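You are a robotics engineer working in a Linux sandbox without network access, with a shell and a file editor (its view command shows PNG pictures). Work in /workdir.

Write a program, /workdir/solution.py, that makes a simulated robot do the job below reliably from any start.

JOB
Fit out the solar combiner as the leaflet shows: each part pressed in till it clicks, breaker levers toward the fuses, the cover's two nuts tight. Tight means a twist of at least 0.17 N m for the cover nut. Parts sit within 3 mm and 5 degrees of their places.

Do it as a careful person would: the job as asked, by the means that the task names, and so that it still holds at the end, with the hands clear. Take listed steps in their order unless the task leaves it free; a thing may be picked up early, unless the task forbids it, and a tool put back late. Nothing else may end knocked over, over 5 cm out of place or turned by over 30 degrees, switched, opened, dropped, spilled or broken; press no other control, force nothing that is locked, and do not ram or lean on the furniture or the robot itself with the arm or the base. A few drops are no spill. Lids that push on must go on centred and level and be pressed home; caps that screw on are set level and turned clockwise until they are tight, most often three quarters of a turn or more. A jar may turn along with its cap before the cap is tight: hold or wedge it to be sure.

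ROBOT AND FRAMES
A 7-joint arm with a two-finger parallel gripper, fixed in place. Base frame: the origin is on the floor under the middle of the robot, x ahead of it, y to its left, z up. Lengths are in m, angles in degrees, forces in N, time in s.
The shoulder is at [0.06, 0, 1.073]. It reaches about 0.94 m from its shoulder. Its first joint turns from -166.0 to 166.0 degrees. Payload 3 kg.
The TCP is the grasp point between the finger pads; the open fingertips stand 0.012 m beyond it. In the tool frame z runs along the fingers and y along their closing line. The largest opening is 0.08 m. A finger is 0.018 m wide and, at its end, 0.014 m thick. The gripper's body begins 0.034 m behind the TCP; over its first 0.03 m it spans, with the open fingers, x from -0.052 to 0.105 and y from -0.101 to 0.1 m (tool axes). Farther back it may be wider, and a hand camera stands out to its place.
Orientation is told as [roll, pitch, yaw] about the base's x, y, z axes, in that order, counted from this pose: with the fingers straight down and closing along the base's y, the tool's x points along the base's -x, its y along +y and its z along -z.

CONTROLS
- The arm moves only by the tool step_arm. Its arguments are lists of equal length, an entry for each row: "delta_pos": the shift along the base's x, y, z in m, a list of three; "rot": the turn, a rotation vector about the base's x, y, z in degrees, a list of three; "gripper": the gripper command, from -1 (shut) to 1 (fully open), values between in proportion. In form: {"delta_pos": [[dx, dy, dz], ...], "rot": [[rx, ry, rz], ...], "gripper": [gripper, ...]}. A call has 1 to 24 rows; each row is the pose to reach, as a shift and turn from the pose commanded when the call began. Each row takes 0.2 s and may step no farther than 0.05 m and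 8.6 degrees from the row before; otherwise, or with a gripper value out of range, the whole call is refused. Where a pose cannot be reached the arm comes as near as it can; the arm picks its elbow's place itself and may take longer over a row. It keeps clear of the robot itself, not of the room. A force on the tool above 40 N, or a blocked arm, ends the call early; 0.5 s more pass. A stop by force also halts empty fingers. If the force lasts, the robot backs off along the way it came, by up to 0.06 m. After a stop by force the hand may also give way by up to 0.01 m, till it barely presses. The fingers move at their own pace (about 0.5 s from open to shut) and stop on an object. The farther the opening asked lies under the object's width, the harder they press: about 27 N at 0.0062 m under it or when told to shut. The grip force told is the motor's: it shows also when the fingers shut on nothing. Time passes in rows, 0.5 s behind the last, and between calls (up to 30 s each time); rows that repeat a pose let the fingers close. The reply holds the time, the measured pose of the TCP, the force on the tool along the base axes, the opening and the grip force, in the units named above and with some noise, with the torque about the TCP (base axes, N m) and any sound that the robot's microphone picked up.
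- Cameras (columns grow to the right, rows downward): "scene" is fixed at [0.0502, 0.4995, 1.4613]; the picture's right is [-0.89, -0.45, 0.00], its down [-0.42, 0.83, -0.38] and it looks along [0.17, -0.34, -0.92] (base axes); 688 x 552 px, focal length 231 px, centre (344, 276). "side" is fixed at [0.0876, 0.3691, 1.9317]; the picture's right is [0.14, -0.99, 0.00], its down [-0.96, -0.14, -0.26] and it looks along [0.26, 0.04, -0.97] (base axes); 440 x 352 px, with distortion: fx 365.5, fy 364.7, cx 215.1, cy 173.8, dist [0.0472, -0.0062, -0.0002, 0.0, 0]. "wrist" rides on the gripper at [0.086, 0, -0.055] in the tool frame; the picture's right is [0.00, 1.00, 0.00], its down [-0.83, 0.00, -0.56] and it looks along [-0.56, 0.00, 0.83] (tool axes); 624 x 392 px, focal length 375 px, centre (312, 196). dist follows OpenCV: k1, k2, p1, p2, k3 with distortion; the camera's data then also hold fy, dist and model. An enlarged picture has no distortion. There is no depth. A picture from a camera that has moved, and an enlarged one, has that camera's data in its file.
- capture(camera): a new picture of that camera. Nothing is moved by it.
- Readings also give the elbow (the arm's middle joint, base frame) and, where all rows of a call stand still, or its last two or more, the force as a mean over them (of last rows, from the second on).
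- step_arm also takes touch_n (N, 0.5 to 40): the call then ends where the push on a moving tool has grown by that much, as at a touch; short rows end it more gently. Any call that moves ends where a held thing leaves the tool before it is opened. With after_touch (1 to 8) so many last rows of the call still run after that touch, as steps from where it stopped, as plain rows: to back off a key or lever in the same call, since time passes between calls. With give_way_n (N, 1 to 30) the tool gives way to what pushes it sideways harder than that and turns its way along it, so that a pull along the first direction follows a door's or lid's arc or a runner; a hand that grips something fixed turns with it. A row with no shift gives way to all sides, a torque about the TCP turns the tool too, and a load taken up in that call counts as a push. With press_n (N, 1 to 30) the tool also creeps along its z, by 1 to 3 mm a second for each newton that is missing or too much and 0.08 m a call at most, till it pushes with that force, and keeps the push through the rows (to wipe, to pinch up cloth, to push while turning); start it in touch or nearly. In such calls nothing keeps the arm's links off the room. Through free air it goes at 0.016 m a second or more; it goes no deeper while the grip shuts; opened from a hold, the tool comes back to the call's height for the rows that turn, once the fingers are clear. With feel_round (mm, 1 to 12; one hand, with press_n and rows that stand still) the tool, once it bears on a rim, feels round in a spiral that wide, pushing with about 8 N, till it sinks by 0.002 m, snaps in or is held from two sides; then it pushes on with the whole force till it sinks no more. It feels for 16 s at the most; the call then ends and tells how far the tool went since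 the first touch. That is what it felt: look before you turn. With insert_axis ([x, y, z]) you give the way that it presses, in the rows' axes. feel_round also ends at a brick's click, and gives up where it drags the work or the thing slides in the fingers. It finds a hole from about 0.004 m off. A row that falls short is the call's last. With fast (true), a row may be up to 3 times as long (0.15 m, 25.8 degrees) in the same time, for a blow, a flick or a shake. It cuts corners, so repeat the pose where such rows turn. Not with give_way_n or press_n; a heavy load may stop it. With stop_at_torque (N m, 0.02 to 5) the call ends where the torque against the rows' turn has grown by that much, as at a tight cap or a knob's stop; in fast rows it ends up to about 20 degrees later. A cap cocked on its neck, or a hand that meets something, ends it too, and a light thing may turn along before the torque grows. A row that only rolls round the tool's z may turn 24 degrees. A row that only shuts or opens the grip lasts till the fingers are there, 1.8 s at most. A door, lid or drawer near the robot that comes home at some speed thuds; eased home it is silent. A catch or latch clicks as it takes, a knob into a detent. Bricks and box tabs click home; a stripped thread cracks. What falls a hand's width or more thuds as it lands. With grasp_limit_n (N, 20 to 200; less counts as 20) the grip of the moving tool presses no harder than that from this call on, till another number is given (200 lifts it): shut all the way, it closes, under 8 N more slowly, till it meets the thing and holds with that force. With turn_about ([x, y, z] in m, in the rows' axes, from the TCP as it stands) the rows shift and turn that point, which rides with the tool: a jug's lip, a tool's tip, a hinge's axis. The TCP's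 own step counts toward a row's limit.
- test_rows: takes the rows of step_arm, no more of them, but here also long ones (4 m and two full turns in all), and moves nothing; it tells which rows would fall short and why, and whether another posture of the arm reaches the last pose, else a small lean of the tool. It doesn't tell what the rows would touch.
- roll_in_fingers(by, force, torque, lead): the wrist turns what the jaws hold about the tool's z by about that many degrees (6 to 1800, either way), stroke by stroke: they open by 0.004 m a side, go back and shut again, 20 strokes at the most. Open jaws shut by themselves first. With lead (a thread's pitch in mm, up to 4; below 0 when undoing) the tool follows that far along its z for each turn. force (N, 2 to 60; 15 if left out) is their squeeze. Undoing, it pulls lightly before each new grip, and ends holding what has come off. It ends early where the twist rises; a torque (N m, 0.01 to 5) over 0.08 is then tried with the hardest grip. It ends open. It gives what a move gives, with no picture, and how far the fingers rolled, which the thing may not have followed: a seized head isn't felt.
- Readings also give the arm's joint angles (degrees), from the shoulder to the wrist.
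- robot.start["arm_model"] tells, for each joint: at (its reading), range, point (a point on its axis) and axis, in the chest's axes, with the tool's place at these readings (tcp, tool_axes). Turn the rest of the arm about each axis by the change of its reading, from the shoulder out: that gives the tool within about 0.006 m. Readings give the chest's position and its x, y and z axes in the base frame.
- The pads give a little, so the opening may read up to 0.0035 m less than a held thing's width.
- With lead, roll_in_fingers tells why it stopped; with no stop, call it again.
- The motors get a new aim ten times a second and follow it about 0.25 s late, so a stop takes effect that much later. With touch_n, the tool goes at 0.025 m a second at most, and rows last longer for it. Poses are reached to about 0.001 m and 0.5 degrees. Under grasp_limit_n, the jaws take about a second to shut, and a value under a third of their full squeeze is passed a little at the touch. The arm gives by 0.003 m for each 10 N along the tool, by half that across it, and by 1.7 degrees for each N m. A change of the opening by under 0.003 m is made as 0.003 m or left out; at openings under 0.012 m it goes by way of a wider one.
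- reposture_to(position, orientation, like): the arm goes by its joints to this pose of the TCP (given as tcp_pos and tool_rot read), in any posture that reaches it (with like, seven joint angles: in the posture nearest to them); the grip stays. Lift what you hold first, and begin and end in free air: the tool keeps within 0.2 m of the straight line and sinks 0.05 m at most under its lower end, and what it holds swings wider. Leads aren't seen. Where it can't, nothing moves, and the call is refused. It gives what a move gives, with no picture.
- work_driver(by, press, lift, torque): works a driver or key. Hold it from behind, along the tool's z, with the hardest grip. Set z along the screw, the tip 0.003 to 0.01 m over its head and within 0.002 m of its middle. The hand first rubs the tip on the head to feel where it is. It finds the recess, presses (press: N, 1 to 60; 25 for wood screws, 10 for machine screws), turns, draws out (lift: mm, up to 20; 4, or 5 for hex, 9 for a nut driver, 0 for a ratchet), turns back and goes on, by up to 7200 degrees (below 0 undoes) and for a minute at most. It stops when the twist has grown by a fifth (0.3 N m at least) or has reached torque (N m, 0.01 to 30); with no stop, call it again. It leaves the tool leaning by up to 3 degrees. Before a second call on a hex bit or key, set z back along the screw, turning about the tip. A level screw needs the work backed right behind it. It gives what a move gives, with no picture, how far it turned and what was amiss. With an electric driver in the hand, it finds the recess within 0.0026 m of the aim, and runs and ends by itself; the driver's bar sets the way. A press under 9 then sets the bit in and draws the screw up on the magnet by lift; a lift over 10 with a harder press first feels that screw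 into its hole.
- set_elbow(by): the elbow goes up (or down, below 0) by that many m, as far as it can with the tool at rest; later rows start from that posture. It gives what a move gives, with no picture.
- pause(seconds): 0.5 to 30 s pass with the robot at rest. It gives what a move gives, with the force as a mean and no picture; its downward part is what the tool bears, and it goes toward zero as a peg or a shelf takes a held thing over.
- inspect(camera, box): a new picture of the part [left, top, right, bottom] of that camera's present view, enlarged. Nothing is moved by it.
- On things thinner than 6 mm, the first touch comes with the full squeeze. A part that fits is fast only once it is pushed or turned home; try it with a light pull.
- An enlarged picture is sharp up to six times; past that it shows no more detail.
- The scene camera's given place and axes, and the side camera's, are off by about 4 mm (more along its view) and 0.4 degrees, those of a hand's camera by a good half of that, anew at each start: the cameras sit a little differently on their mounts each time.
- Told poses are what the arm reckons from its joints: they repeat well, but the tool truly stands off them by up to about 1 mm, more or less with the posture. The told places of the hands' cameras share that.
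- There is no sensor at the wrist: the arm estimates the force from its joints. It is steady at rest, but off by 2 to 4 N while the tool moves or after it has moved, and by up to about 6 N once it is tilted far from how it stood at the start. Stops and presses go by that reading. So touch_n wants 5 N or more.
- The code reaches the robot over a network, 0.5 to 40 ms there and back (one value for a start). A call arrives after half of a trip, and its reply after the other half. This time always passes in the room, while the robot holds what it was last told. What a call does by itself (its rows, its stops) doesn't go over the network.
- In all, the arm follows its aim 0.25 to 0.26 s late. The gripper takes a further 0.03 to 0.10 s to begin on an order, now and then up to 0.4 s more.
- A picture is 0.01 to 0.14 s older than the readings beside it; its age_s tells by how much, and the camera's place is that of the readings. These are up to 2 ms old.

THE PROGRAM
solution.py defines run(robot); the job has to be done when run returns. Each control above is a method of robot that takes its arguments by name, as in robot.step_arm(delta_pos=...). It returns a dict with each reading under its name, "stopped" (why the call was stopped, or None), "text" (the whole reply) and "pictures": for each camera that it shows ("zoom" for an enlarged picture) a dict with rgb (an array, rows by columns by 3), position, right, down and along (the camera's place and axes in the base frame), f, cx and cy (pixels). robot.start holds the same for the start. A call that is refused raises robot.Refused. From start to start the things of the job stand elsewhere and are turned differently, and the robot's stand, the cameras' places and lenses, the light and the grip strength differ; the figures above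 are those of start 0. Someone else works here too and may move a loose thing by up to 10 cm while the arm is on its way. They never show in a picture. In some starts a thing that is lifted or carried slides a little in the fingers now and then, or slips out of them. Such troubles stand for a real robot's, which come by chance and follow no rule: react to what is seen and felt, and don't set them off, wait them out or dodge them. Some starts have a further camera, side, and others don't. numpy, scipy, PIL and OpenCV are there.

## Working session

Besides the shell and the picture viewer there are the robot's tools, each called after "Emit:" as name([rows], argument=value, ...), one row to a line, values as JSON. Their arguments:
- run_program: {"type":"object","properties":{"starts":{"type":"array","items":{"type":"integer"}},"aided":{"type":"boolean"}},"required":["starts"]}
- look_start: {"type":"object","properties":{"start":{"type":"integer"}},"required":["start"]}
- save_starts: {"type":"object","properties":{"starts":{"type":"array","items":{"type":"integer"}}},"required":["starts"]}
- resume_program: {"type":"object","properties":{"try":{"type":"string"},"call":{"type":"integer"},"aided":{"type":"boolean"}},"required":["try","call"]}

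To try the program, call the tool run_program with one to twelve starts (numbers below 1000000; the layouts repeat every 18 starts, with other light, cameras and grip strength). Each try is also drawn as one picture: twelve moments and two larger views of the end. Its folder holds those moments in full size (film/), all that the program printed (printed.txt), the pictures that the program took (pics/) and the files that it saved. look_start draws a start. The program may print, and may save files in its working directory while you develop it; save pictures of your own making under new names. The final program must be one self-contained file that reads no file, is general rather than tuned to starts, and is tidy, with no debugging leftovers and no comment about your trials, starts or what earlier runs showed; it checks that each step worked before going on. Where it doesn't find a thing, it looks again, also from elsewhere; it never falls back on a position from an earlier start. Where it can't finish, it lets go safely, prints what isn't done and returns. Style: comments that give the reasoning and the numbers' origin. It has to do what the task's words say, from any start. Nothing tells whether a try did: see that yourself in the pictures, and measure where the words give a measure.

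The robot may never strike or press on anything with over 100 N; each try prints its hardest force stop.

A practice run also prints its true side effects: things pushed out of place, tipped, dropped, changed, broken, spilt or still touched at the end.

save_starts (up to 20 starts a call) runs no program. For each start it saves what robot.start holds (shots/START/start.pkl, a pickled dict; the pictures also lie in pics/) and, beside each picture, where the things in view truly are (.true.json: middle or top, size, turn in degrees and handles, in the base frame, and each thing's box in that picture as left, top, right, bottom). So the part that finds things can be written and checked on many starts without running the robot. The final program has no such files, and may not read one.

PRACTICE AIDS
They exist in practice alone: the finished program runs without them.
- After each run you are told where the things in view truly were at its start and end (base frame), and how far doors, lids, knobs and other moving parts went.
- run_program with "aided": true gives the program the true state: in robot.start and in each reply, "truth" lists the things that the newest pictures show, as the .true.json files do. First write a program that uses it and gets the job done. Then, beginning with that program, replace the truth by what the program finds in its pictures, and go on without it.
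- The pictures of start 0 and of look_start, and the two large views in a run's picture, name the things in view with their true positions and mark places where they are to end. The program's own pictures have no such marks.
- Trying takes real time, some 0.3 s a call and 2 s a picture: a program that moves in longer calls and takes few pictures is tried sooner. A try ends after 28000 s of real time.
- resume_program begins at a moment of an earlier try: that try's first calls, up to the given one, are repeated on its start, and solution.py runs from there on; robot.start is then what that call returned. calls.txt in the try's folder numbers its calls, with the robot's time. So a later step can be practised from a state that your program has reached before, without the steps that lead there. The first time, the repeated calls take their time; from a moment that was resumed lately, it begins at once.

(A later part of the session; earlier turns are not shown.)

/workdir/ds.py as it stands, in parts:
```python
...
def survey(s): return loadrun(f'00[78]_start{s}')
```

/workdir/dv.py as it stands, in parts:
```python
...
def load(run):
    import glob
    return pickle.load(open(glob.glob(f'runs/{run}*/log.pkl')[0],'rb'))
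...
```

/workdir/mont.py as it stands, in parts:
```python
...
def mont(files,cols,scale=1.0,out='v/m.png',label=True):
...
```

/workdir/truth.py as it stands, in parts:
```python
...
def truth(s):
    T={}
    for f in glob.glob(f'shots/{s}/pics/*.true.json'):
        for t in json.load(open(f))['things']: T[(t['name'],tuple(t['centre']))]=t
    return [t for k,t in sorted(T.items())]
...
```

```bash
cd /workdir && cat src/e_vision.py src/f_fit.py src/g_arm.py src/x_dev.py src/e3.py; cat ds.py truth.py mont.py dv.py
```

```text
# ---------------------------------------------------------------- pictures

class Picture:
    """A picture with its camera; `mount` corrects the told camera pose, in the camera's own axes."""

    def __init__(self, data, mount=np.eye(4), blockers=()):
        axes = Rotation.from_matrix(np.c_[data['right'], data['down'], data['along']]).as_matrix()
        self.told = pose(data['position'], axes)
        self.focus = np.array([data['f'], data.get('fy', data['f'])])
        self.centre = np.array([data['cx'], data['cy']]) - 0.5
        self.bend = data.get('dist', (0, 0))[:2]
        self.rgb = cv2.GaussianBlur(np.asarray(data['rgb'], np.float32), (0, 0), 0.8)
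        self.size = np.array(self.rgb.shape[1::-1])
        self.blockers = list(blockers)
        self.remount(mount)

    def remount(self, mount):
        self.pose = self.told @ mount
        self.eye = self.pose[:3, 3]

    def project(self, points):
        local = (np.asarray(points) - self.eye) @ self.pose[:3, :3]
        flat = local[..., :2] / np.maximum(local[..., 2:], 1e-3)
        r2 = np.minimum((flat ** 2).sum(-1, keepdims=True), 2.0)
        return flat * (1 + self.bend[0] * r2 + self.bend[1] * r2 ** 2) * self.focus + self.centre

    def scale(self, points):
        """Pixels per metre at these points."""
        return self.focus[0] / np.maximum((np.asarray(points) - self.eye) @ self.pose[:3, 2], 1e-3)

    def shows(self, pixels, border=2):
        return ((pixels >= border) & (pixels <= self.size - 1 - border)).all(-1)

    def sample(self, pixels, image=None):
        grid = np.clip(pixels, -9, 9999).astype(np.float32).reshape(-1, pixels.shape[-2], 2)
        values = cv2.remap(self.rgb if image is None else image, grid, None, cv2.INTER_LINEAR,
                           borderMode=cv2.BORDER_REPLICATE)
        return values.reshape(pixels.shape[:-1] + values.shape[2:])

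    def unblocked(self, points):
        seen = self.shows(self.project(points))
        for shape, where in self.blockers:
            back = inverse(where)
            seen[seen] = ~shape.hides(apply(back, points[seen]), apply(back, self.eye), grown=2 * MM)
        return seen


def colours(rgb, grey=np.ones(3)):
    """How much each pixel looks like each of the kit's colours, 0 to 1, whatever the brightness."""
    r, g, b = np.moveaxis(np.log(rgb / grey + 12), -1, 0)  # the offset calms the grain in dark places

    def ramp(value, low, high):
        return np.clip((value - low) / (high - low), 0, 1)

    return {'red': ramp(r - np.maximum(g, b), 0.30, 0.55) * ramp(b - g, -0.22, -0.12),
            'green': ramp(g - np.maximum(r, b), 0.10, 0.25),
            'blue': ramp(b - np.maximum(r, g - 0.1), 0.15, 0.35),
            'yellow': ramp(g - b, 0.30, 0.55) * ramp(g - r, -0.32, -0.20),
            'orange': ramp(r - g, 0.25, 0.42) * ramp(g - b, 0.12, 0.25)}


def grey_of(rgb):
    """The colour cast: the median tint of the pixels that are nearly grey, as most of the room is."""
    pixels = rgb[::3, ::3].reshape(-1, 3) + 1
    tint = pixels / pixels.mean(1, keepdims=True)
    plain = (np.ptp(tint, axis=1) < 0.3) & (pixels.mean(1) > 25) & (pixels.max(1) < 245)
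    return np.median(tint[plain], axis=0) if plain.sum() > 50 else np.ones(3)


def spot_box(picture):
    """Looks for the box's row of colour marks. Returns how well it matches (0 to 1) and the box's pose."""
    step = 2.5 * MM
    xs, ys = np.arange(-0.5, 1.0, step), np.arange(-1.0, 1.0, step)
    plane = np.dstack(np.broadcast_arrays(xs[None], ys[:, None], TABLE_Z + FLOOR * MM))
    pixels = picture.project(plane)
    rgb = picture.sample(pixels) * picture.shows(pixels)[..., None]
    maps = colours(rgb, grey_of(picture.rgb))
    maps['plain'] = 1 - np.maximum.reduce(list(maps.values()))
    maps = {colour: cv2.GaussianBlur(m, (0, 0), 1.2) for colour, m in maps.items()}  # so that the best match is a peak
    marks = [(kind.split()[0], x, CLIP_Y + dy, 1.0) for kind, x in FUSE_CLIPS for dy in (-5, 5)]
    marks += [(kind.split()[0], x, 8, 1.0) for kind, x in PLUG_POCKETS]
    marks += [('plain', x, CLIP_Y, 0.5) for x in (-80, -32, 0, 32, 80)] + [('plain', x, -12, 0.5) for x in (-40, 0, 40)]
    rows, columns = np.nonzero(maps['yellow'] > 0.3)
    best = (0.0, np.eye(4))
    for yaw in range(0, 360, 3) if len(rows) else ():
        for anchor in (-16, 16):  # either yellow mark
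            score = 0
            for colour, x, y, weight in marks:
                dx, dy, _ = np.round(apply(turn('z', yaw), [x - anchor, y - CLIP_Y, 0]) * MM / step).astype(int)
                score = score + weight * maps[colour][np.clip(rows + dy, 0, len(ys) - 1),
                                                      np.clip(columns + dx, 0, len(xs) - 1)]
            k = np.argmax(score)
            match = float(score[k]) / sum(mark[3] for mark in marks)
            if match > best[0]:
                best = (match, shift(xs[columns[k]], ys[rows[k]], TABLE_Z) @ turn('z', yaw)
                        @ shift(-anchor * MM, -CLIP_Y * MM))
    return best


# ---------------------------------------------------------------- fitting shapes to pictures

class Edges:
    """The steps in colour that a picture shows across a shape's edges, within `reach` of where they are expected."""

    def __init__(self, picture, shape, at, reach, blockers=()):
        index = shape.edges(at, picture.eye, picture.blockers + list(blockers))
        points = apply(at, shape.point[index])
        pixels, scale = picture.project(points), picture.scale(points)
        along = picture.project(points + shape.tangent[index] @ at[:3, :3].T * MM) - pixels
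        length = np.linalg.norm(along, axis=1)
        keep = picture.shows(pixels, 4) & (length > 0.25 * scale * MM)
        self.picture, self.own, self.pixels, self.scale = picture, shape.point[index[keep]], pixels[keep], scale[keep]
        along = along[keep] / length[keep, None]
        self.normal = np.c_[-along[:, 1], along[:, 0]]
        if not len(self):
            self.offsets = self.strength = np.zeros((0, 1))
            return
        half = int(np.ceil(reach * np.median(self.scale) * 2)) + 5
        steps = np.arange(-half, half + 1) * 0.5
        line = self.pixels[:, None] + steps[:, None] * self.normal[:, None]
        profile = np.mean([picture.sample(line + k * along[:, None]) for k in (-1.5, 0, 1.5)], axis=0)
        profile = np.sqrt(profile + 8)  # evens out the contrast between light and shade
        slope = np.linalg.norm(profile[:, 4:] - profile[:, :-4], axis=2)
        left, mid, right = slope[:, :-2], slope[:, 1:-1], slope[:, 2:]
        peak = (mid >= left) & (mid > right)
        self.offsets = steps[3:-3] + 0.25 * np.clip((left - right) / np.minimum(left + right - 2 * mid, -1e-6), -2, 2)
        # Grain gives slopes up to about 0.25; the ripples that sharpening leaves beside a step are discounted.
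        rival = cv2.dilate(mid, np.ones((1, 15), np.uint8))
        self.strength = peak * mid ** 2 / (mid ** 2 + 0.5 ** 2) * np.clip(2.5 * mid / (rival + 1e-6) - 0.5, 0, 1)

    def __len__(self):
        return len(self.own)

    def misses(self, at, spread):
        """For each sample: how far (m) the likeliest step lies from the edge, and how much it is trusted."""
        here = ((self.picture.project(apply(at, self.own)) - self.pixels) * self.normal).sum(1)
        miss = (self.offsets - here[:, None]) / self.scale[:, None]
        spread = np.maximum(spread, 0.6 / self.scale)[:, None]
        trust = self.strength * np.exp(-0.5 * (miss / spread) ** 2)
        rows, best = np.arange(len(self)), trust.argmax(1)
        return miss[rows, best], trust[rows, best]

    def gradient(self, at):
        """The samples, and the direction in space that moves each across its edge in the picture."""
        points, axes = apply(at, self.own), self.picture.pose[:3, :3]
        local = (points - self.picture.eye) @ axes
        return points, np.c_[self.normal, -(self.normal * local[:, :2]).sum(1) / local[:, 2]] @ axes.T


ON_BENCH = (20, 20, 0.3, 0.1, 0.1, 20)  # freedom (mm and degrees) of a thing that rests on the bench
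EDGE_NOISE = 0.5 * MM  # errors of neighbouring samples go together, so this is more than one sample's scatter


def fit(shape, at, pictures, freedom=ON_BENCH, reach=3.0, axes=np.eye(3), blockers=()):
    """Moves a shape onto its edges in the pictures, from up to `reach` mm off.

    freedom: how far it may plausibly be shifted along (mm) and turned about (degrees) each of `axes`.
    Returns the pose and the share of its visible edges that the pictures bear out.
    """
    frame = pose(apply(at, shape.middle), axes)
    start, moved = inverse(frame) @ at, np.zeros(6)
    stiffness = np.diag(1 / np.r_[np.array(freedom[:3]) * MM, np.radians(freedom[3:])] ** 2)
    spread = reach * MM * 0.7
    while True:
        found = [e for e in (Edges(p, shape, at, 2 * spread, blockers) for p in pictures) if len(e)]
        if sum(map(len, found)) < 12:
            return at, 0.0
        for _ in range(4):
            normal, right = stiffness.copy(), -stiffness @ moved
            for edges in found:
                miss, trust = edges.misses(at, spread)
                points, across = edges.gradient(at)
                rows = np.c_[across @ axes, np.cross(points - apply(at, shape.middle), across) @ axes]
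                weighted = rows.T * trust / max(EDGE_NOISE, spread) ** 2
                normal, right = normal + weighted @ rows, right + weighted @ miss
            moved = moved + np.linalg.solve(normal, right)
            at = frame @ twist(moved) @ start
        if spread < 0.4 * MM:
            return at, float(np.concatenate([e.misses(at, 0.5 * MM)[1] for e in found]).mean())
        spread *= 0.6


def calibrate(box, pictures):
    """Finds the box's pose and the hand camera's mounting error from views of the box from several sides.

    Each view may be a little off by itself too, as the arm's reckoning is.
    Returns the box's pose and the mount's correction.
    """
    own = [fit(BOX, box, [p], (10, 10, 4, 0.4, 0.4, 5), reach=5)[0] for p in pictures]
    found = [Edges(p, BOX, at, MM) for p, at in zip(pictures, own)]
    targets, trusts = [], []
    for edges, at in zip(found, own):
        miss, trust = edges.misses(at, 0.4 * MM)
        targets.append(edges.pixels + (miss * edges.scale)[:, None] * edges.normal)
        trusts.append(np.sqrt(trust) / EDGE_NOISE / edges.scale)
    # Box: free on the bench. Mount and views: as far off as the robot's description allows.
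    sigma = np.r_[0.05, 0.05, 0.5 * MM, 1e-4, 1e-4, 0.2, [2.5 * MM] * 3, [0.004] * 3,
                  ([0.3 * MM] * 3 + [0.001] * 3) * len(pictures)]

    def residuals(v):
        out = [v / sigma]
        for k, (edges, target, trust) in enumerate(zip(found, targets, trusts)):
            edges.picture.remount(twist(v[6:12]) @ twist(v[12 + 6 * k:]))
            pixels = edges.picture.project(apply(box @ twist(v[:6]), edges.own))
            out.append(((pixels - target) * edges.normal).sum(1) * trust)
        return np.concatenate(out)

    v = np.zeros(len(sigma))
    for _ in range(4):
        now = residuals(v)
        jacobian = np.array([(residuals(v + d) - now) / 1e-6 for d in 1e-6 * np.eye(len(v))]).T
        v -= np.linalg.lstsq(jacobian, now, rcond=None)[0]
    for picture in pictures:
        picture.remount(twist(v[6:12]))
    return box @ twist(v[:6]), twist(v[6:12])


# ---------------------------------------------------------------- the arm

OPEN = 0.080
CAMERA = pose((0.086, 0, -0.055), np.array([[0, 1, 0], [-0.8267, 0, -0.5627], [-0.5627, 0, 0.8267]]).T)
WRIST_SIZE = np.array([624.0, 392.0])
WRIST_FOCUS = 375.0


def finger_solids(width):
    """Pad, slanting shank and root of both fingers, in the tool frame."""
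    solids = []
    for side in (-1, 1):
        def span(a, b):
            return sorted((side * (width / MM / 2 + a), side * (width / MM / 2 + b)))
        solids += [block((-9, 9), span(0, 14.5), (-6, 12)),
                   block((-9.5, 9.5), span(7, 15), (-6, -5)) + block((-10.5, 10.5), span(16, 26), (-24, -23)),
                   block((-10.5, 10.5), span(10, 26), (-35, -23))]
    return solids


class Arm:
    """Moves, grips and pictures, in terms of poses."""

    def __init__(self, robot):
        self.robot, self.chain = robot, Chain(robot.start)
        self.opening, self.mount, self.sounds = OPEN, np.eye(4), ''
        self.note(robot.start)

    def note(self, reply):
        self.reply = reply
        axes = Rotation.from_euler('xyz', reply['tool_rot'], degrees=True).as_matrix()
        self.pose = pose(reply['tcp_pos'], axes) @ FINGERS_DOWN
        self.width, self.force = reply['width'], np.array(reply['ft_force'])
        self.joints = np.array(reply['joint angles'])
        return reply

    def follow(self, poses, **options):
        """Runs rows through these poses. Returns why it was stopped, or None.

        Rows count from the pose last commanded. Taking the measured pose for it
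        also takes out the arm's standing error.
        """
        for first in range(0, len(poses), 20):  # 20 rows turn by less than half a turn
            rows = poses[first:first + 20]
            reply = self.note(self.robot.step_arm(
                delta_pos=[(p[:3, 3] - self.pose[:3, 3]).tolist() for p in rows],
                rot=[turn_between(self.pose, p).tolist() for p in rows],
                gripper=[2 * self.opening / OPEN - 1] * len(rows), **options))
            if reply['stopped']:
                return reply['stopped']
            if apart(self.pose, rows[-1])[0] > 8 * MM or apart(self.pose, rows[-1])[1] > 1.5:
                if first + 20 < len(poses):
                    return 'the arm fell short'
        return None

    @staticmethod
    def line(start, goal, step=0.04, turn_step=7.0):
        distance, angle = apart(start, goal)
        count = max(1, int(np.ceil(max(distance / step, angle / turn_step))))
        v = np.radians(turn_between(start, goal))
        return [pose(start[:3, 3] + (goal[:3, 3] - start[:3, 3]) * k / count,
                     Rotation.from_rotvec(v * k / count).as_matrix() @ start[:3, :3]) for k in range(1, count + 1)]

    def move(self, goal, step=0.04, turn_step=7.0, **options):
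        """A straight move, `step` m in each 0.2 s."""
        return self.follow(self.line(self.pose, goal, step, turn_step), **options)

    def arc(self, start, goal):
        """Poses along a swing round the shoulder, turning the hand the way that keeps its last joint in range."""
        def polar(p):
            out = p[:3, 3] - self.chain.shoulder
            bearing, yaw = heading(out), tool_yaw(p)
            tilt = Rotation.from_matrix((turn('z', -yaw) @ p @ FINGERS_DOWN)[:3, :3]).as_rotvec()
            return np.r_[np.hypot(*out[:2]), bearing, p[2, 3], wrap(yaw - bearing - 45) + 45, tilt]

        a, b = polar(start), polar(goal)
        a[3] += 360 * np.round((-self.joints[6] - a[3]) / 360)
        for count in itertools.count(1):
            poses = []
            for k in range(count + 1):
                radius, bearing, z, yaw, *tilt = a + (b - a) * k / count
                poses.append(shift(*self.chain.shoulder[:2], z) @ turn('z', bearing) @ shift(radius)
                             @ turn('z', yaw) @ twist(np.r_[0, 0, 0, tilt]) @ FINGERS_DOWN)
            if (np.max([apart(p, q) for p, q in zip(poses, poses[1:])], axis=0) < (0.04, 7.0)).all():
                return poses[1:]

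    def set_opening(self, width, **options):
        self.opening = float(np.clip(width, 0, OPEN))
        return self.follow([self.pose], **options)

    def fingers(self):
        return Shape(finger_solids(self.width), solid_edges=False), self.pose

    def picture(self, points=None, margin=0.01):
        """A hand-camera picture; with points, enlarged to just take them in."""
        zoom = None
        if points is not None:
            local = apply(inverse(self.pose @ CAMERA @ self.mount), points)
            pixels = local[:, :2] / np.maximum(local[:, 2:], 0.02) * WRIST_FOCUS + WRIST_SIZE / 2
            edge = margin * WRIST_FOCUS / max(local[:, 2].mean(), 0.02)
            low, high = np.clip(pixels.min(0) - edge, 0, WRIST_SIZE), np.clip(pixels.max(0) + edge, 0, WRIST_SIZE)
            share = max(((high - low) / WRIST_SIZE).max(), 1 / 5)
            if share < 0.85:
                low = np.clip((low + high - share * WRIST_SIZE) / 2, 0, (1 - share) * WRIST_SIZE)
                zoom = np.r_[low, np.minimum(low + share * WRIST_SIZE, WRIST_SIZE)].tolist()
        reply = self.robot.inspect(camera='wrist', box=zoom) if zoom else self.robot.capture(camera='wrist')
        return Picture(next(iter(reply['pictures'].values())), self.mount, [self.fingers()])

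    @staticmethod
    def viewpoint(target, yaw, distance, lean):
        """The tool pose from which the camera has `target` in the middle of its picture."""
        camera = tool_pose((0, 0, 0), yaw, lean) @ CAMERA
        return tool_pose(np.asarray(target) - camera[:3, 3] - distance * camera[:3, 2], yaw, lean)


# ---- development wrapper (not in the final program)
import pickle, time
class Rec:
    def __init__(s, robot):
        s.r=robot; s.start=robot.start; s.Refused=robot.Refused; s.pics=[]; s.n=0; s.f=open('trace.txt','w'); s.truth=robot.start.get('truth'); s.last=robot.start
    def __getattr__(s,name):
        def call(**k):
            r=getattr(s.r,name)(**k); s.n+=1
            if r.get('truth'): s.truth=r['truth']
            if r.get('pictures') and name in('capture','inspect'):
                p=dict(next(iter(r['pictures'].values()))); p['rgb']=cv2.imencode('.png',p['rgb'])[1]
                p.update(call=s.n,truth=r.get('truth'),tcp_pos=s.last['tcp_pos'],tool_rot=s.last['tool_rot'],width=s.last['width'],camera=k.get('camera'))
                s.pics.append(p); s.f.write(f'[{s.n}] {name} pic {len(s.pics)-1}\n')
            elif 'tcp_pos' in r:
                s.last=r
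                o={a:b for a,b in k.items() if a not in('delta_pos','rot','gripper')}
                extra=[l for l in r['text'].split('\n') if l.split(':')[0] not in ('t','tcp_pos','tool_rot','ft_force','moment','width','grip_force','joint angles','elbow','chest position','chest axes',"joints allow a turn about the tool's z of")]
                d=(len(k['delta_pos']),np.round(np.array(k['delta_pos'][-1])*1000,1).tolist()) if 'delta_pos' in k else ''
                s.f.write(f"[{s.n}] t{r['t']} {name.replace('step_arm','')} {d} {o or ''} p{r['tcp_pos']} r{r['tool_rot']} F{r['ft_force']} w{r['width']} g{r['grip_force']} j{np.round(r['joint angles']).astype(int).tolist()} {extra or ''}\n")
            else: s.f.write(f"[{s.n}] {name} {r.get('text')}\n")
            s.f.flush(); return r
        return call
    def say(s,*a): s.f.write('## '+' '.join(str(x) for x in a)+'\n'); s.f.flush()
    def save(s,**k): pickle.dump(dict(pics=s.pics,**k),open('log.pkl','wb'))
def run(robot):
    robot=Rec(robot); arm=Arm(robot); t0=time.time()
    box=max((spot_box(Picture(p)) for p in robot.start['pictures'].values()),key=lambda r:r[0])[1]
    def go(p):
        r=arm.follow(arm.arc(arm.pose,p)+[p])
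        if r or apart(arm.pose,p)[0]>0.003: print('short',r,apart(arm.pose,p))
    pics=[]; mid=apply(box,[0,0,0.016]); by=heading(box[:,0])
    for dy in (180,90,0):
        go(arm.viewpoint(mid,by+90+dy,0.27,12)); pics.append(arm.picture(apply(box,[[x,y,.016] for x in(-.075,.075) for y in(-.065,.058)]),0.012))
    box,arm.mount=calibrate(box,pics)
    for x,y in ((0.36,0.0),(0,0.02),(-0.36,0.0)):
        P=apply(box,[x,y,0]); 
        for lean in (25,20,15,10,5,0):
            v=arm.viewpoint(P,by+90,0.47,lean)
            if arm.chain.solve(v) is not None: break
        go(v); arm.picture()
    robot.save(box=box,mount=arm.mount)
    print(box[:3,3].round(4),round(heading(box[:,0]),2),(arm.mount[:3,3]*1000).round(1),round(time.time()-t0))
import pickle,glob,cv2,numpy as np
def loadrun(pat):
    D=pickle.load(open(sorted(glob.glob(f'runs/{pat}/log.pkl'))[-1],'rb'))
    for p in D['pics']: p['rgb']=cv2.imdecode(p['rgb'],1)
    return D
def survey(s): return loadrun(f'00[78]_start{s}')
import json,glob,pickle
def truth(s):
    T={}
    for f in glob.glob(f'shots/{s}/pics/*.true.json'):
        for t in json.load(open(f))['things']: T[(t['name'],tuple(t['centre']))]=t
    return [t for k,t in sorted(T.items())]
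def start(s): return pickle.load(open(f'shots/{s}/start.pkl','rb'))
import sys,cv2,numpy as np
def mont(files,cols,scale=1.0,out='v/m.png',label=True):
    ims=[cv2.imread(f) if isinstance(f,str) else f for f in files]
    ims=[cv2.resize(i,None,fx=scale,fy=scale,interpolation=cv2.INTER_AREA if scale<1 else cv2.INTER_CUBIC) for i in ims]
    h=max(i.shape[0] for i in ims);w=max(i.shape[1] for i in ims)
    rows=(len(ims)+cols-1)//cols
    M=np.zeros((rows*h,cols*w,3),np.uint8)
    for k,i in enumerate(ims):
        r,c=divmod(k,cols);M[r*h:r*h+i.shape[0],c*w:c*w+i.shape[1]]=i
        if label and isinstance(files[k],str): cv2.putText(M,files[k][-34:],(c*w+3,r*h+12),0,0.4,(0,255,255),1)
    cv2.imwrite(out,M)
if __name__=='__main__':
    mont(sys.argv[4:],int(sys.argv[1]),float(sys.argv[2]),sys.argv[3])
import pickle,numpy as np,cv2,sys
sys.path.insert(0,'src')
from mont import mont
from x_base import *
def load(run):
    import glob
    return pickle.load(open(glob.glob(f'runs/{run}*/log.pkl')[0],'rb'))
def rect(c,O,U,V,ur,vr,ppm,grid=0.01,gain=1.0):
    """resample picture on plane O+uU+vV, v up; grid lines"""
    u=np.arange(ur[0],ur[1],1/ppm); v=np.arange(vr[1],vr[0],-1/ppm)
    P=np.array(O)+u[None,:,None]*np.array(U)+v[:,None,None]*np.array(V)
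    q=proj(c,P).astype(np.float32)-0.5
    im=cv2.remap(np.ascontiguousarray(c['rgb'][...,::-1]),q[...,0],q[...,1],cv2.INTER_CUBIC)
    if gain!=1: im=(255*(im/255.)**(1/gain)).astype(np.uint8)
    if grid:
        o=im.copy()
        for k in range(int(np.ceil(ur[0]/grid)),int(ur[1]/grid)+1):
            X=int(round((k*grid-ur[0])*ppm)); cv2.line(o,(X,0),(X,im.shape[0]),(0,255,255) if k%5==0 else (0,200,0),1); cv2.putText(im,str(round(k*grid*1000)),(X+1,im.shape[0]-3),0,0.33,(0,255,255),1)
        for k in range(int(np.ceil(vr[0]/grid)),int(vr[1]/grid)+1):
            Y=int(round((vr[1]-k*grid)*ppm)); cv2.line(o,(0,Y),(im.shape[1],Y),(0,255,255) if k%5==0 else (0,200,0),1); cv2.putText(im,str(round(k*grid*1000)),(1,Y-1),0,0.33,(0,255,255),1)
        im=cv2.addWeighted(im,0.75,o,0.25,0)
    return im
```

View /workdir/start0/pics/000_scene.png

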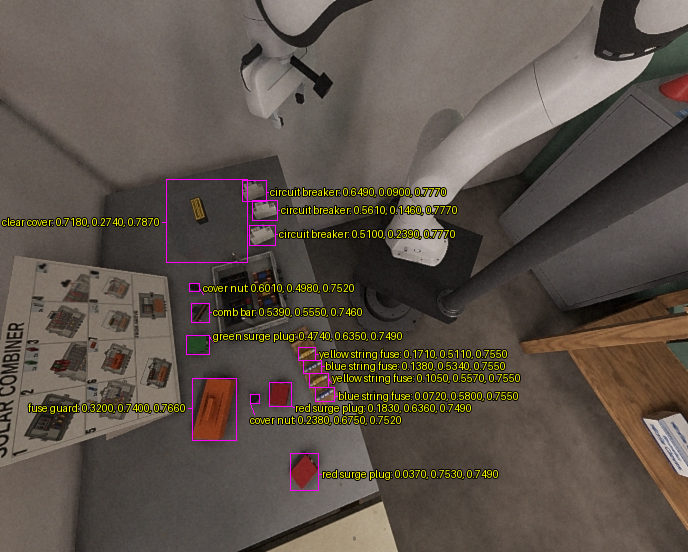

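```bash
cd /workdir; python3 -c "
from truth import *
for t in truth(0): print({k:v for k,v in t.items() if k not in ('box',)})
"; python3 -c "
from ds import *; from mont import mont
D=survey(0); mont([p['rgb'][...,::-1].copy() for p in D['pics']],2,1.0)
print(D['pics'][0].keys())"
```

```text
{'name': 'blue string fuse', 'centre': [0.072, 0.58, 0.755], 'size': [0.014, 0.051, 0.014], 'yaw': -35.0, 'tilt': 9, 'foot_top_z': [0.747, 0.763]}
{'name': 'blue string fuse', 'centre': [0.138, 0.534, 0.755], 'size': [0.014, 0.051, 0.014], 'yaw': -35.0, 'tilt': 9, 'foot_top_z': [0.747, 0.763]}
{'name': 'circuit breaker', 'centre': [0.51, 0.239, 0.777], 'size': [0.018, 0.078, 0.074], 'yaw': -34.0, 'tilt': 0, 'foot_top_z': [0.74, 0.814]}
{'name': 'circuit breaker', 'centre': [0.561, 0.146, 0.777], 'size': [0.018, 0.078, 0.074], 'yaw': -44.0, 'tilt': 0, 'foot_top_z': [0.74, 0.814]}
{'name': 'circuit breaker', 'centre': [0.649, 0.09, 0.777], 'size': [0.018, 0.078, 0.074], 'yaw': -37.0, 'tilt': 0, 'foot_top_z': [0.74, 0.814]}
{'name': 'clear cover', 'centre': [0.718, 0.274, 0.787], 'size': [0.248, 0.202, 0.095], 'yaw': -38.0, 'tilt': 0, 'foot_top_z': [0.74, 0.834]}
{'name': 'comb bar', 'centre': [0.539, 0.555, 0.746], 'size': [0.058, 0.012, 0.043], 'yaw': 95.0, 'tilt': 90, 'foot_top_z': [0.74, 0.752]}
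{'name': 'cover nut', 'centre': [0.238, 0.675, 0.752], 'size': [0.022, 0.022, 0.024], 'yaw': -97.0, 'tilt': 0, 'foot_top_z': [0.74, 0.764]}
{'name': 'cover nut', 'centre': [0.601, 0.498, 0.752], 'size': [0.022, 0.022, 0.024], 'yaw': -116.0, 'tilt': 0, 'foot_top_z': [0.74, 0.764]}
{'name': 'fuse guard', 'centre': [0.32, 0.74, 0.766], 'size': [0.138, 0.066, 0.052], 'yaw': -67.0, 'tilt': 0, 'foot_top_z': [0.74, 0.792]}
{'name': 'green surge plug', 'centre': [0.474, 0.635, 0.749], 'size': [0.018, 0.045, 0.054], 'yaw': 36.0, 'tilt': 90, 'foot_top_z': [0.74, 0.758]}
{'name': 'red surge plug', 'centre': [0.037, 0.753, 0.749], 'size': [0.018, 0.045, 0.054], 'yaw': 72.0, 'tilt': 90, 'foot_top_z': [0.74, 0.758]}
{'name': 'red surge plug', 'centre': [0.183, 0.636, 0.749], 'size': [0.018, 0.045, 0.054], 'yaw': 110.0, 'tilt': 90, 'foot_top_z': [0.74, 0.758]}
{'name': 'yellow string fuse', 'centre': [0.105, 0.557, 0.755], 'size': [0.014, 0.051, 0.014], 'yaw': -35.0, 'tilt': 9, 'foot_top_z': [0.747, 0.763]}
{'name': 'yellow string fuse', 'centre': [0.171, 0.511, 0.755], 'size': [0.014, 0.051, 0.014], 'yaw': -35.0, 'tilt': 9, 'foot_top_z': [0.747, 0.763]}
dict_keys(['position', 'right', 'down', 'along', 'f', 'cx', 'cy', 'age_s', 'rgb', 'call', 'truth', 'tcp_pos', 'tool_rot', 'width', 'camera'])
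```

View /workdir/v/m.png

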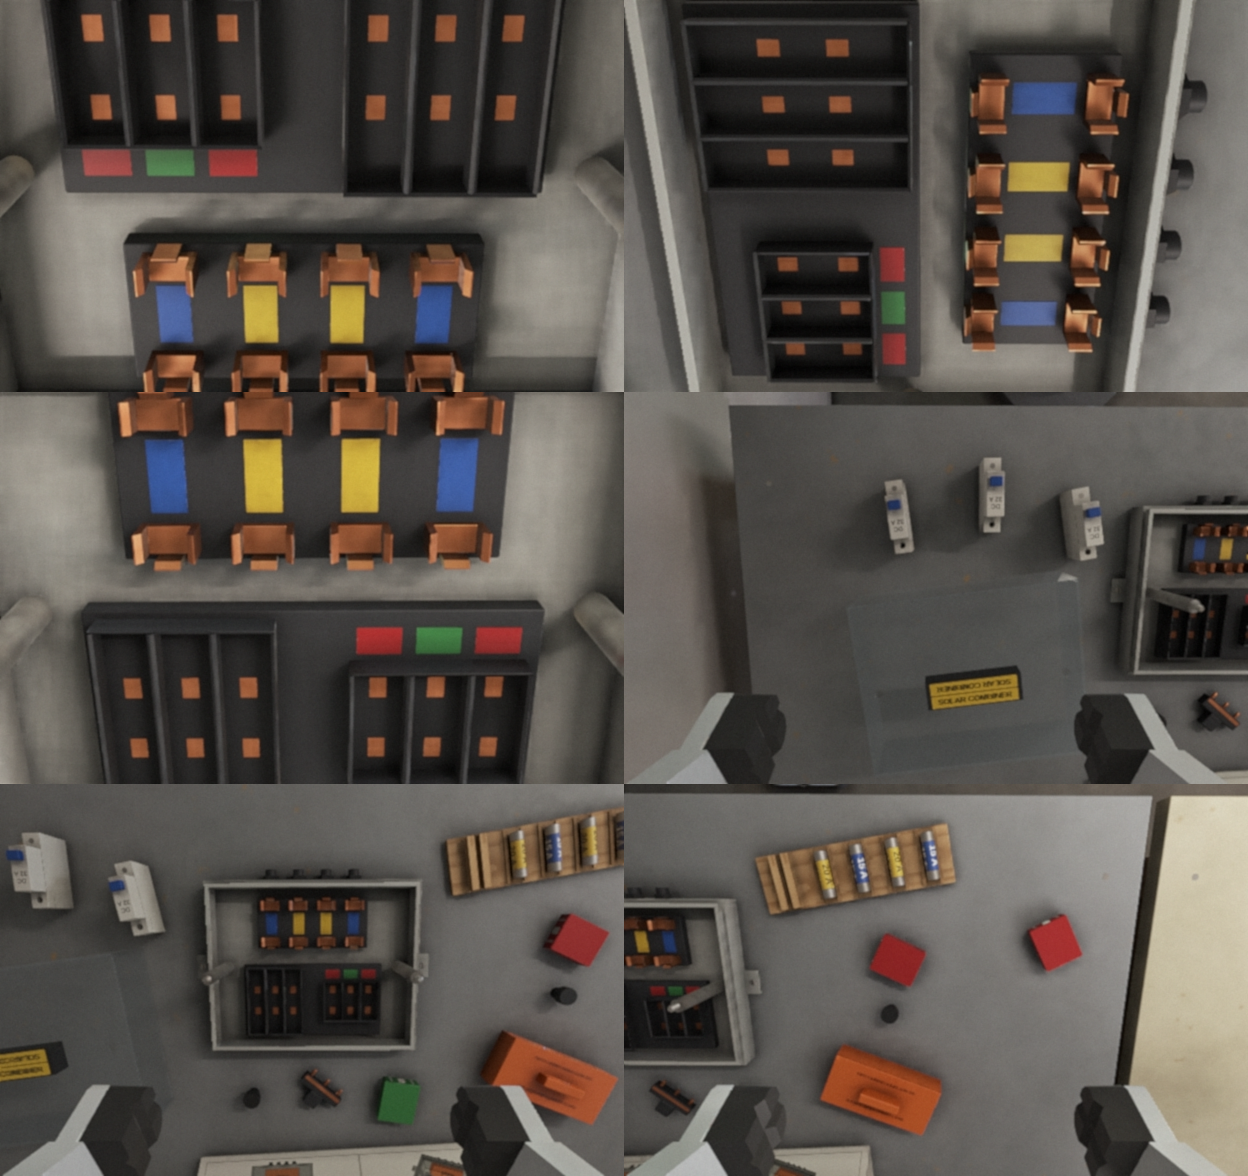

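```bash
cd /workdir && python3 -c "
from ds import *; from mont import mont
mont([survey(s)['pics'][3 if s%2 else 5]['rgb'][...,::-1].copy() for s in range(18)],3,0.75)"
```

```text
(no output)
```

View /workdir/v/m.png

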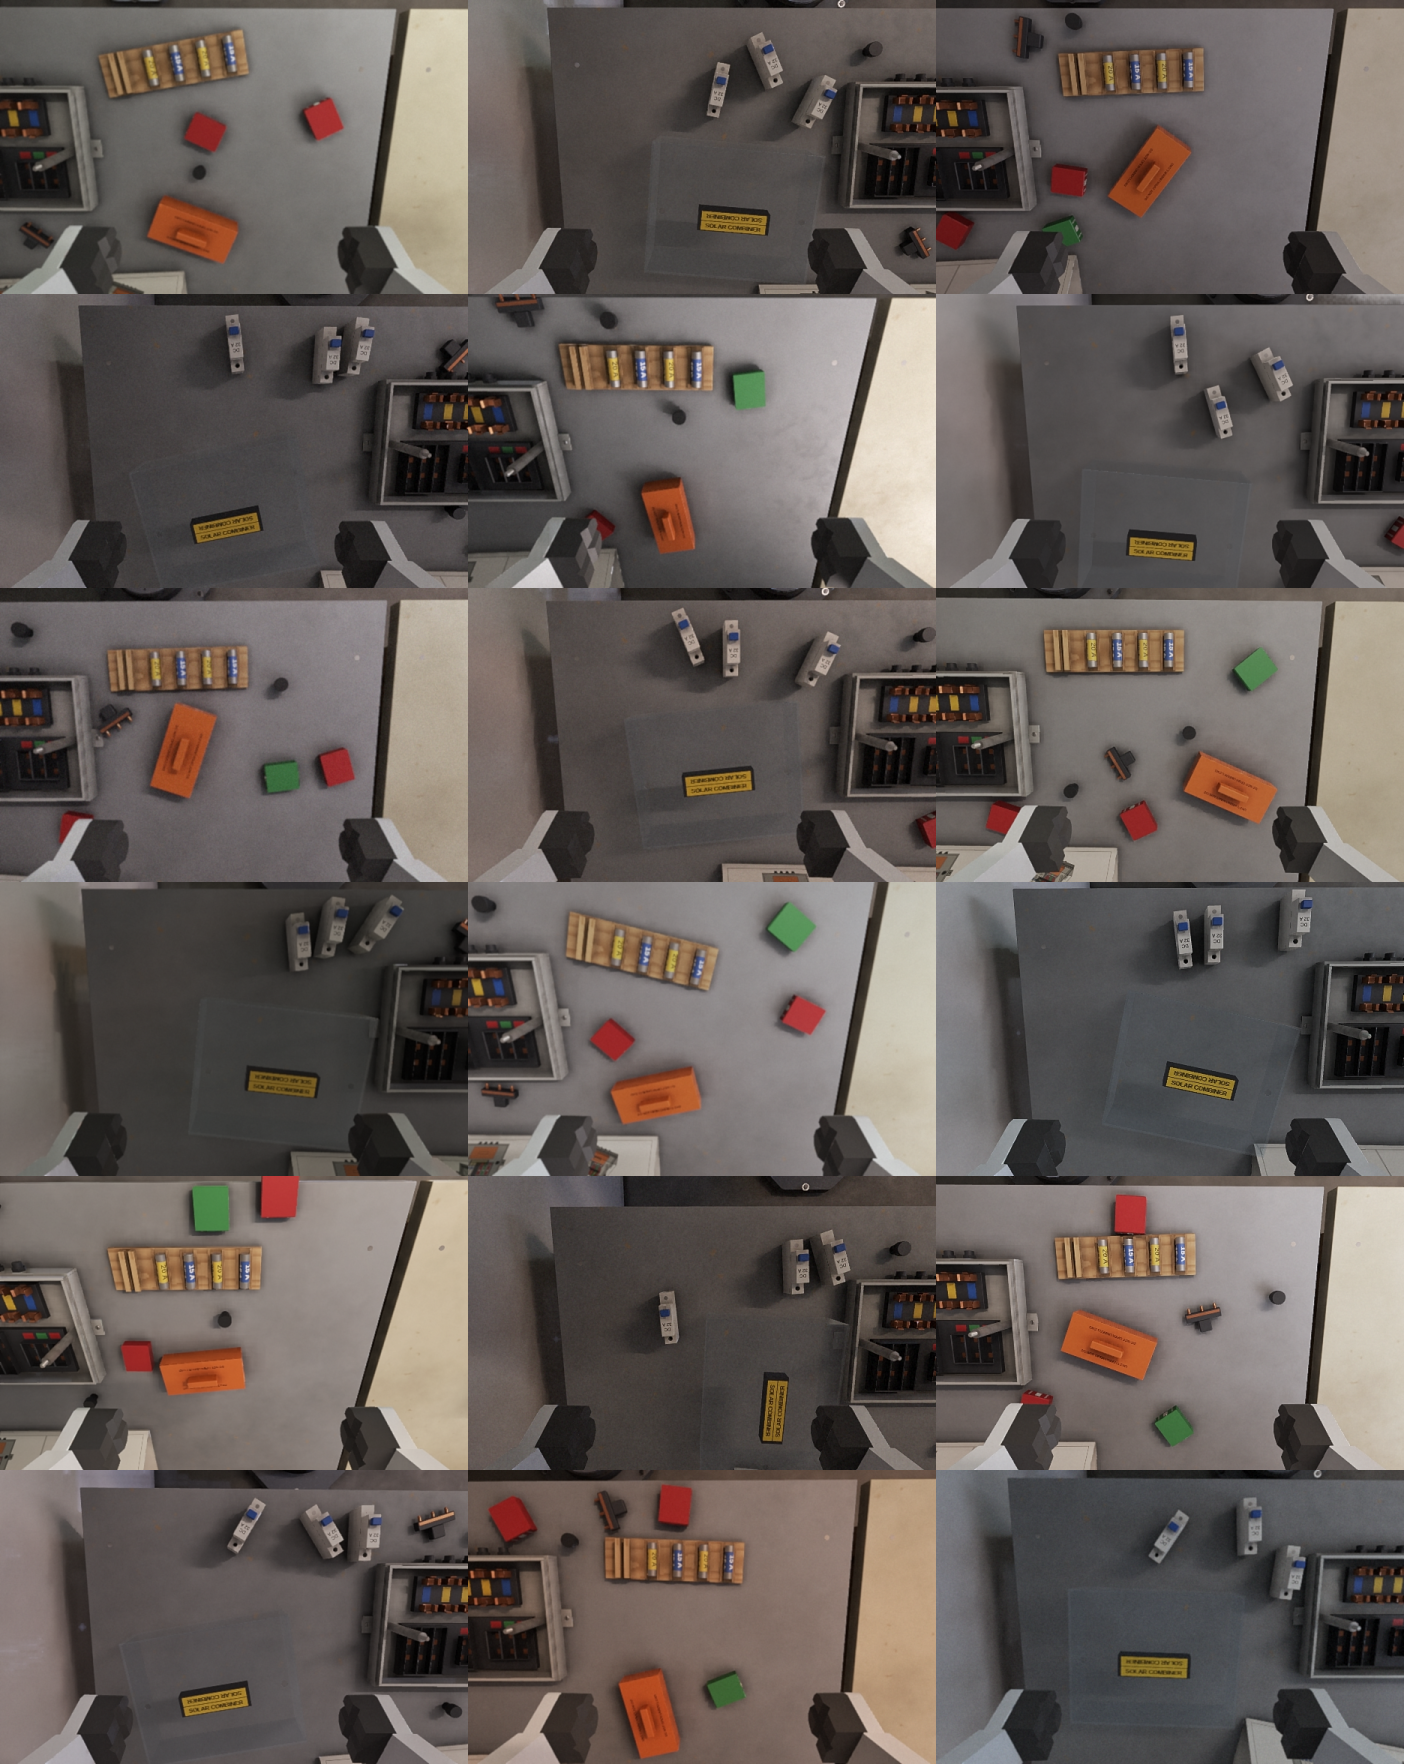

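```bash
cd /workdir && python3 -c "
from dv import *
D=load('006'); print(type(D), D.keys() if isinstance(D,dict) else len(D))
P=D['pics'] if isinstance(D,dict) else D
P=list(P.items()) if isinstance(P,dict) else list(enumerate(P))
ims=[]
for k,p in P:
    im=p['rgb'][...,::-1].copy(); cv2.putText(im,str(k),(5,40),0,1.2,(0,255,255),2); ims.append(im)
print(P[0][1].keys())
mont(ims,6,0.38)"
```

```text
<class 'list'> 41
dict_keys(['position', 'right', 'down', 'along', 'f', 'cx', 'cy', 'age_s', 'rgb', 'tcp', 'R', 'tag', 'cam', 'truth'])
```

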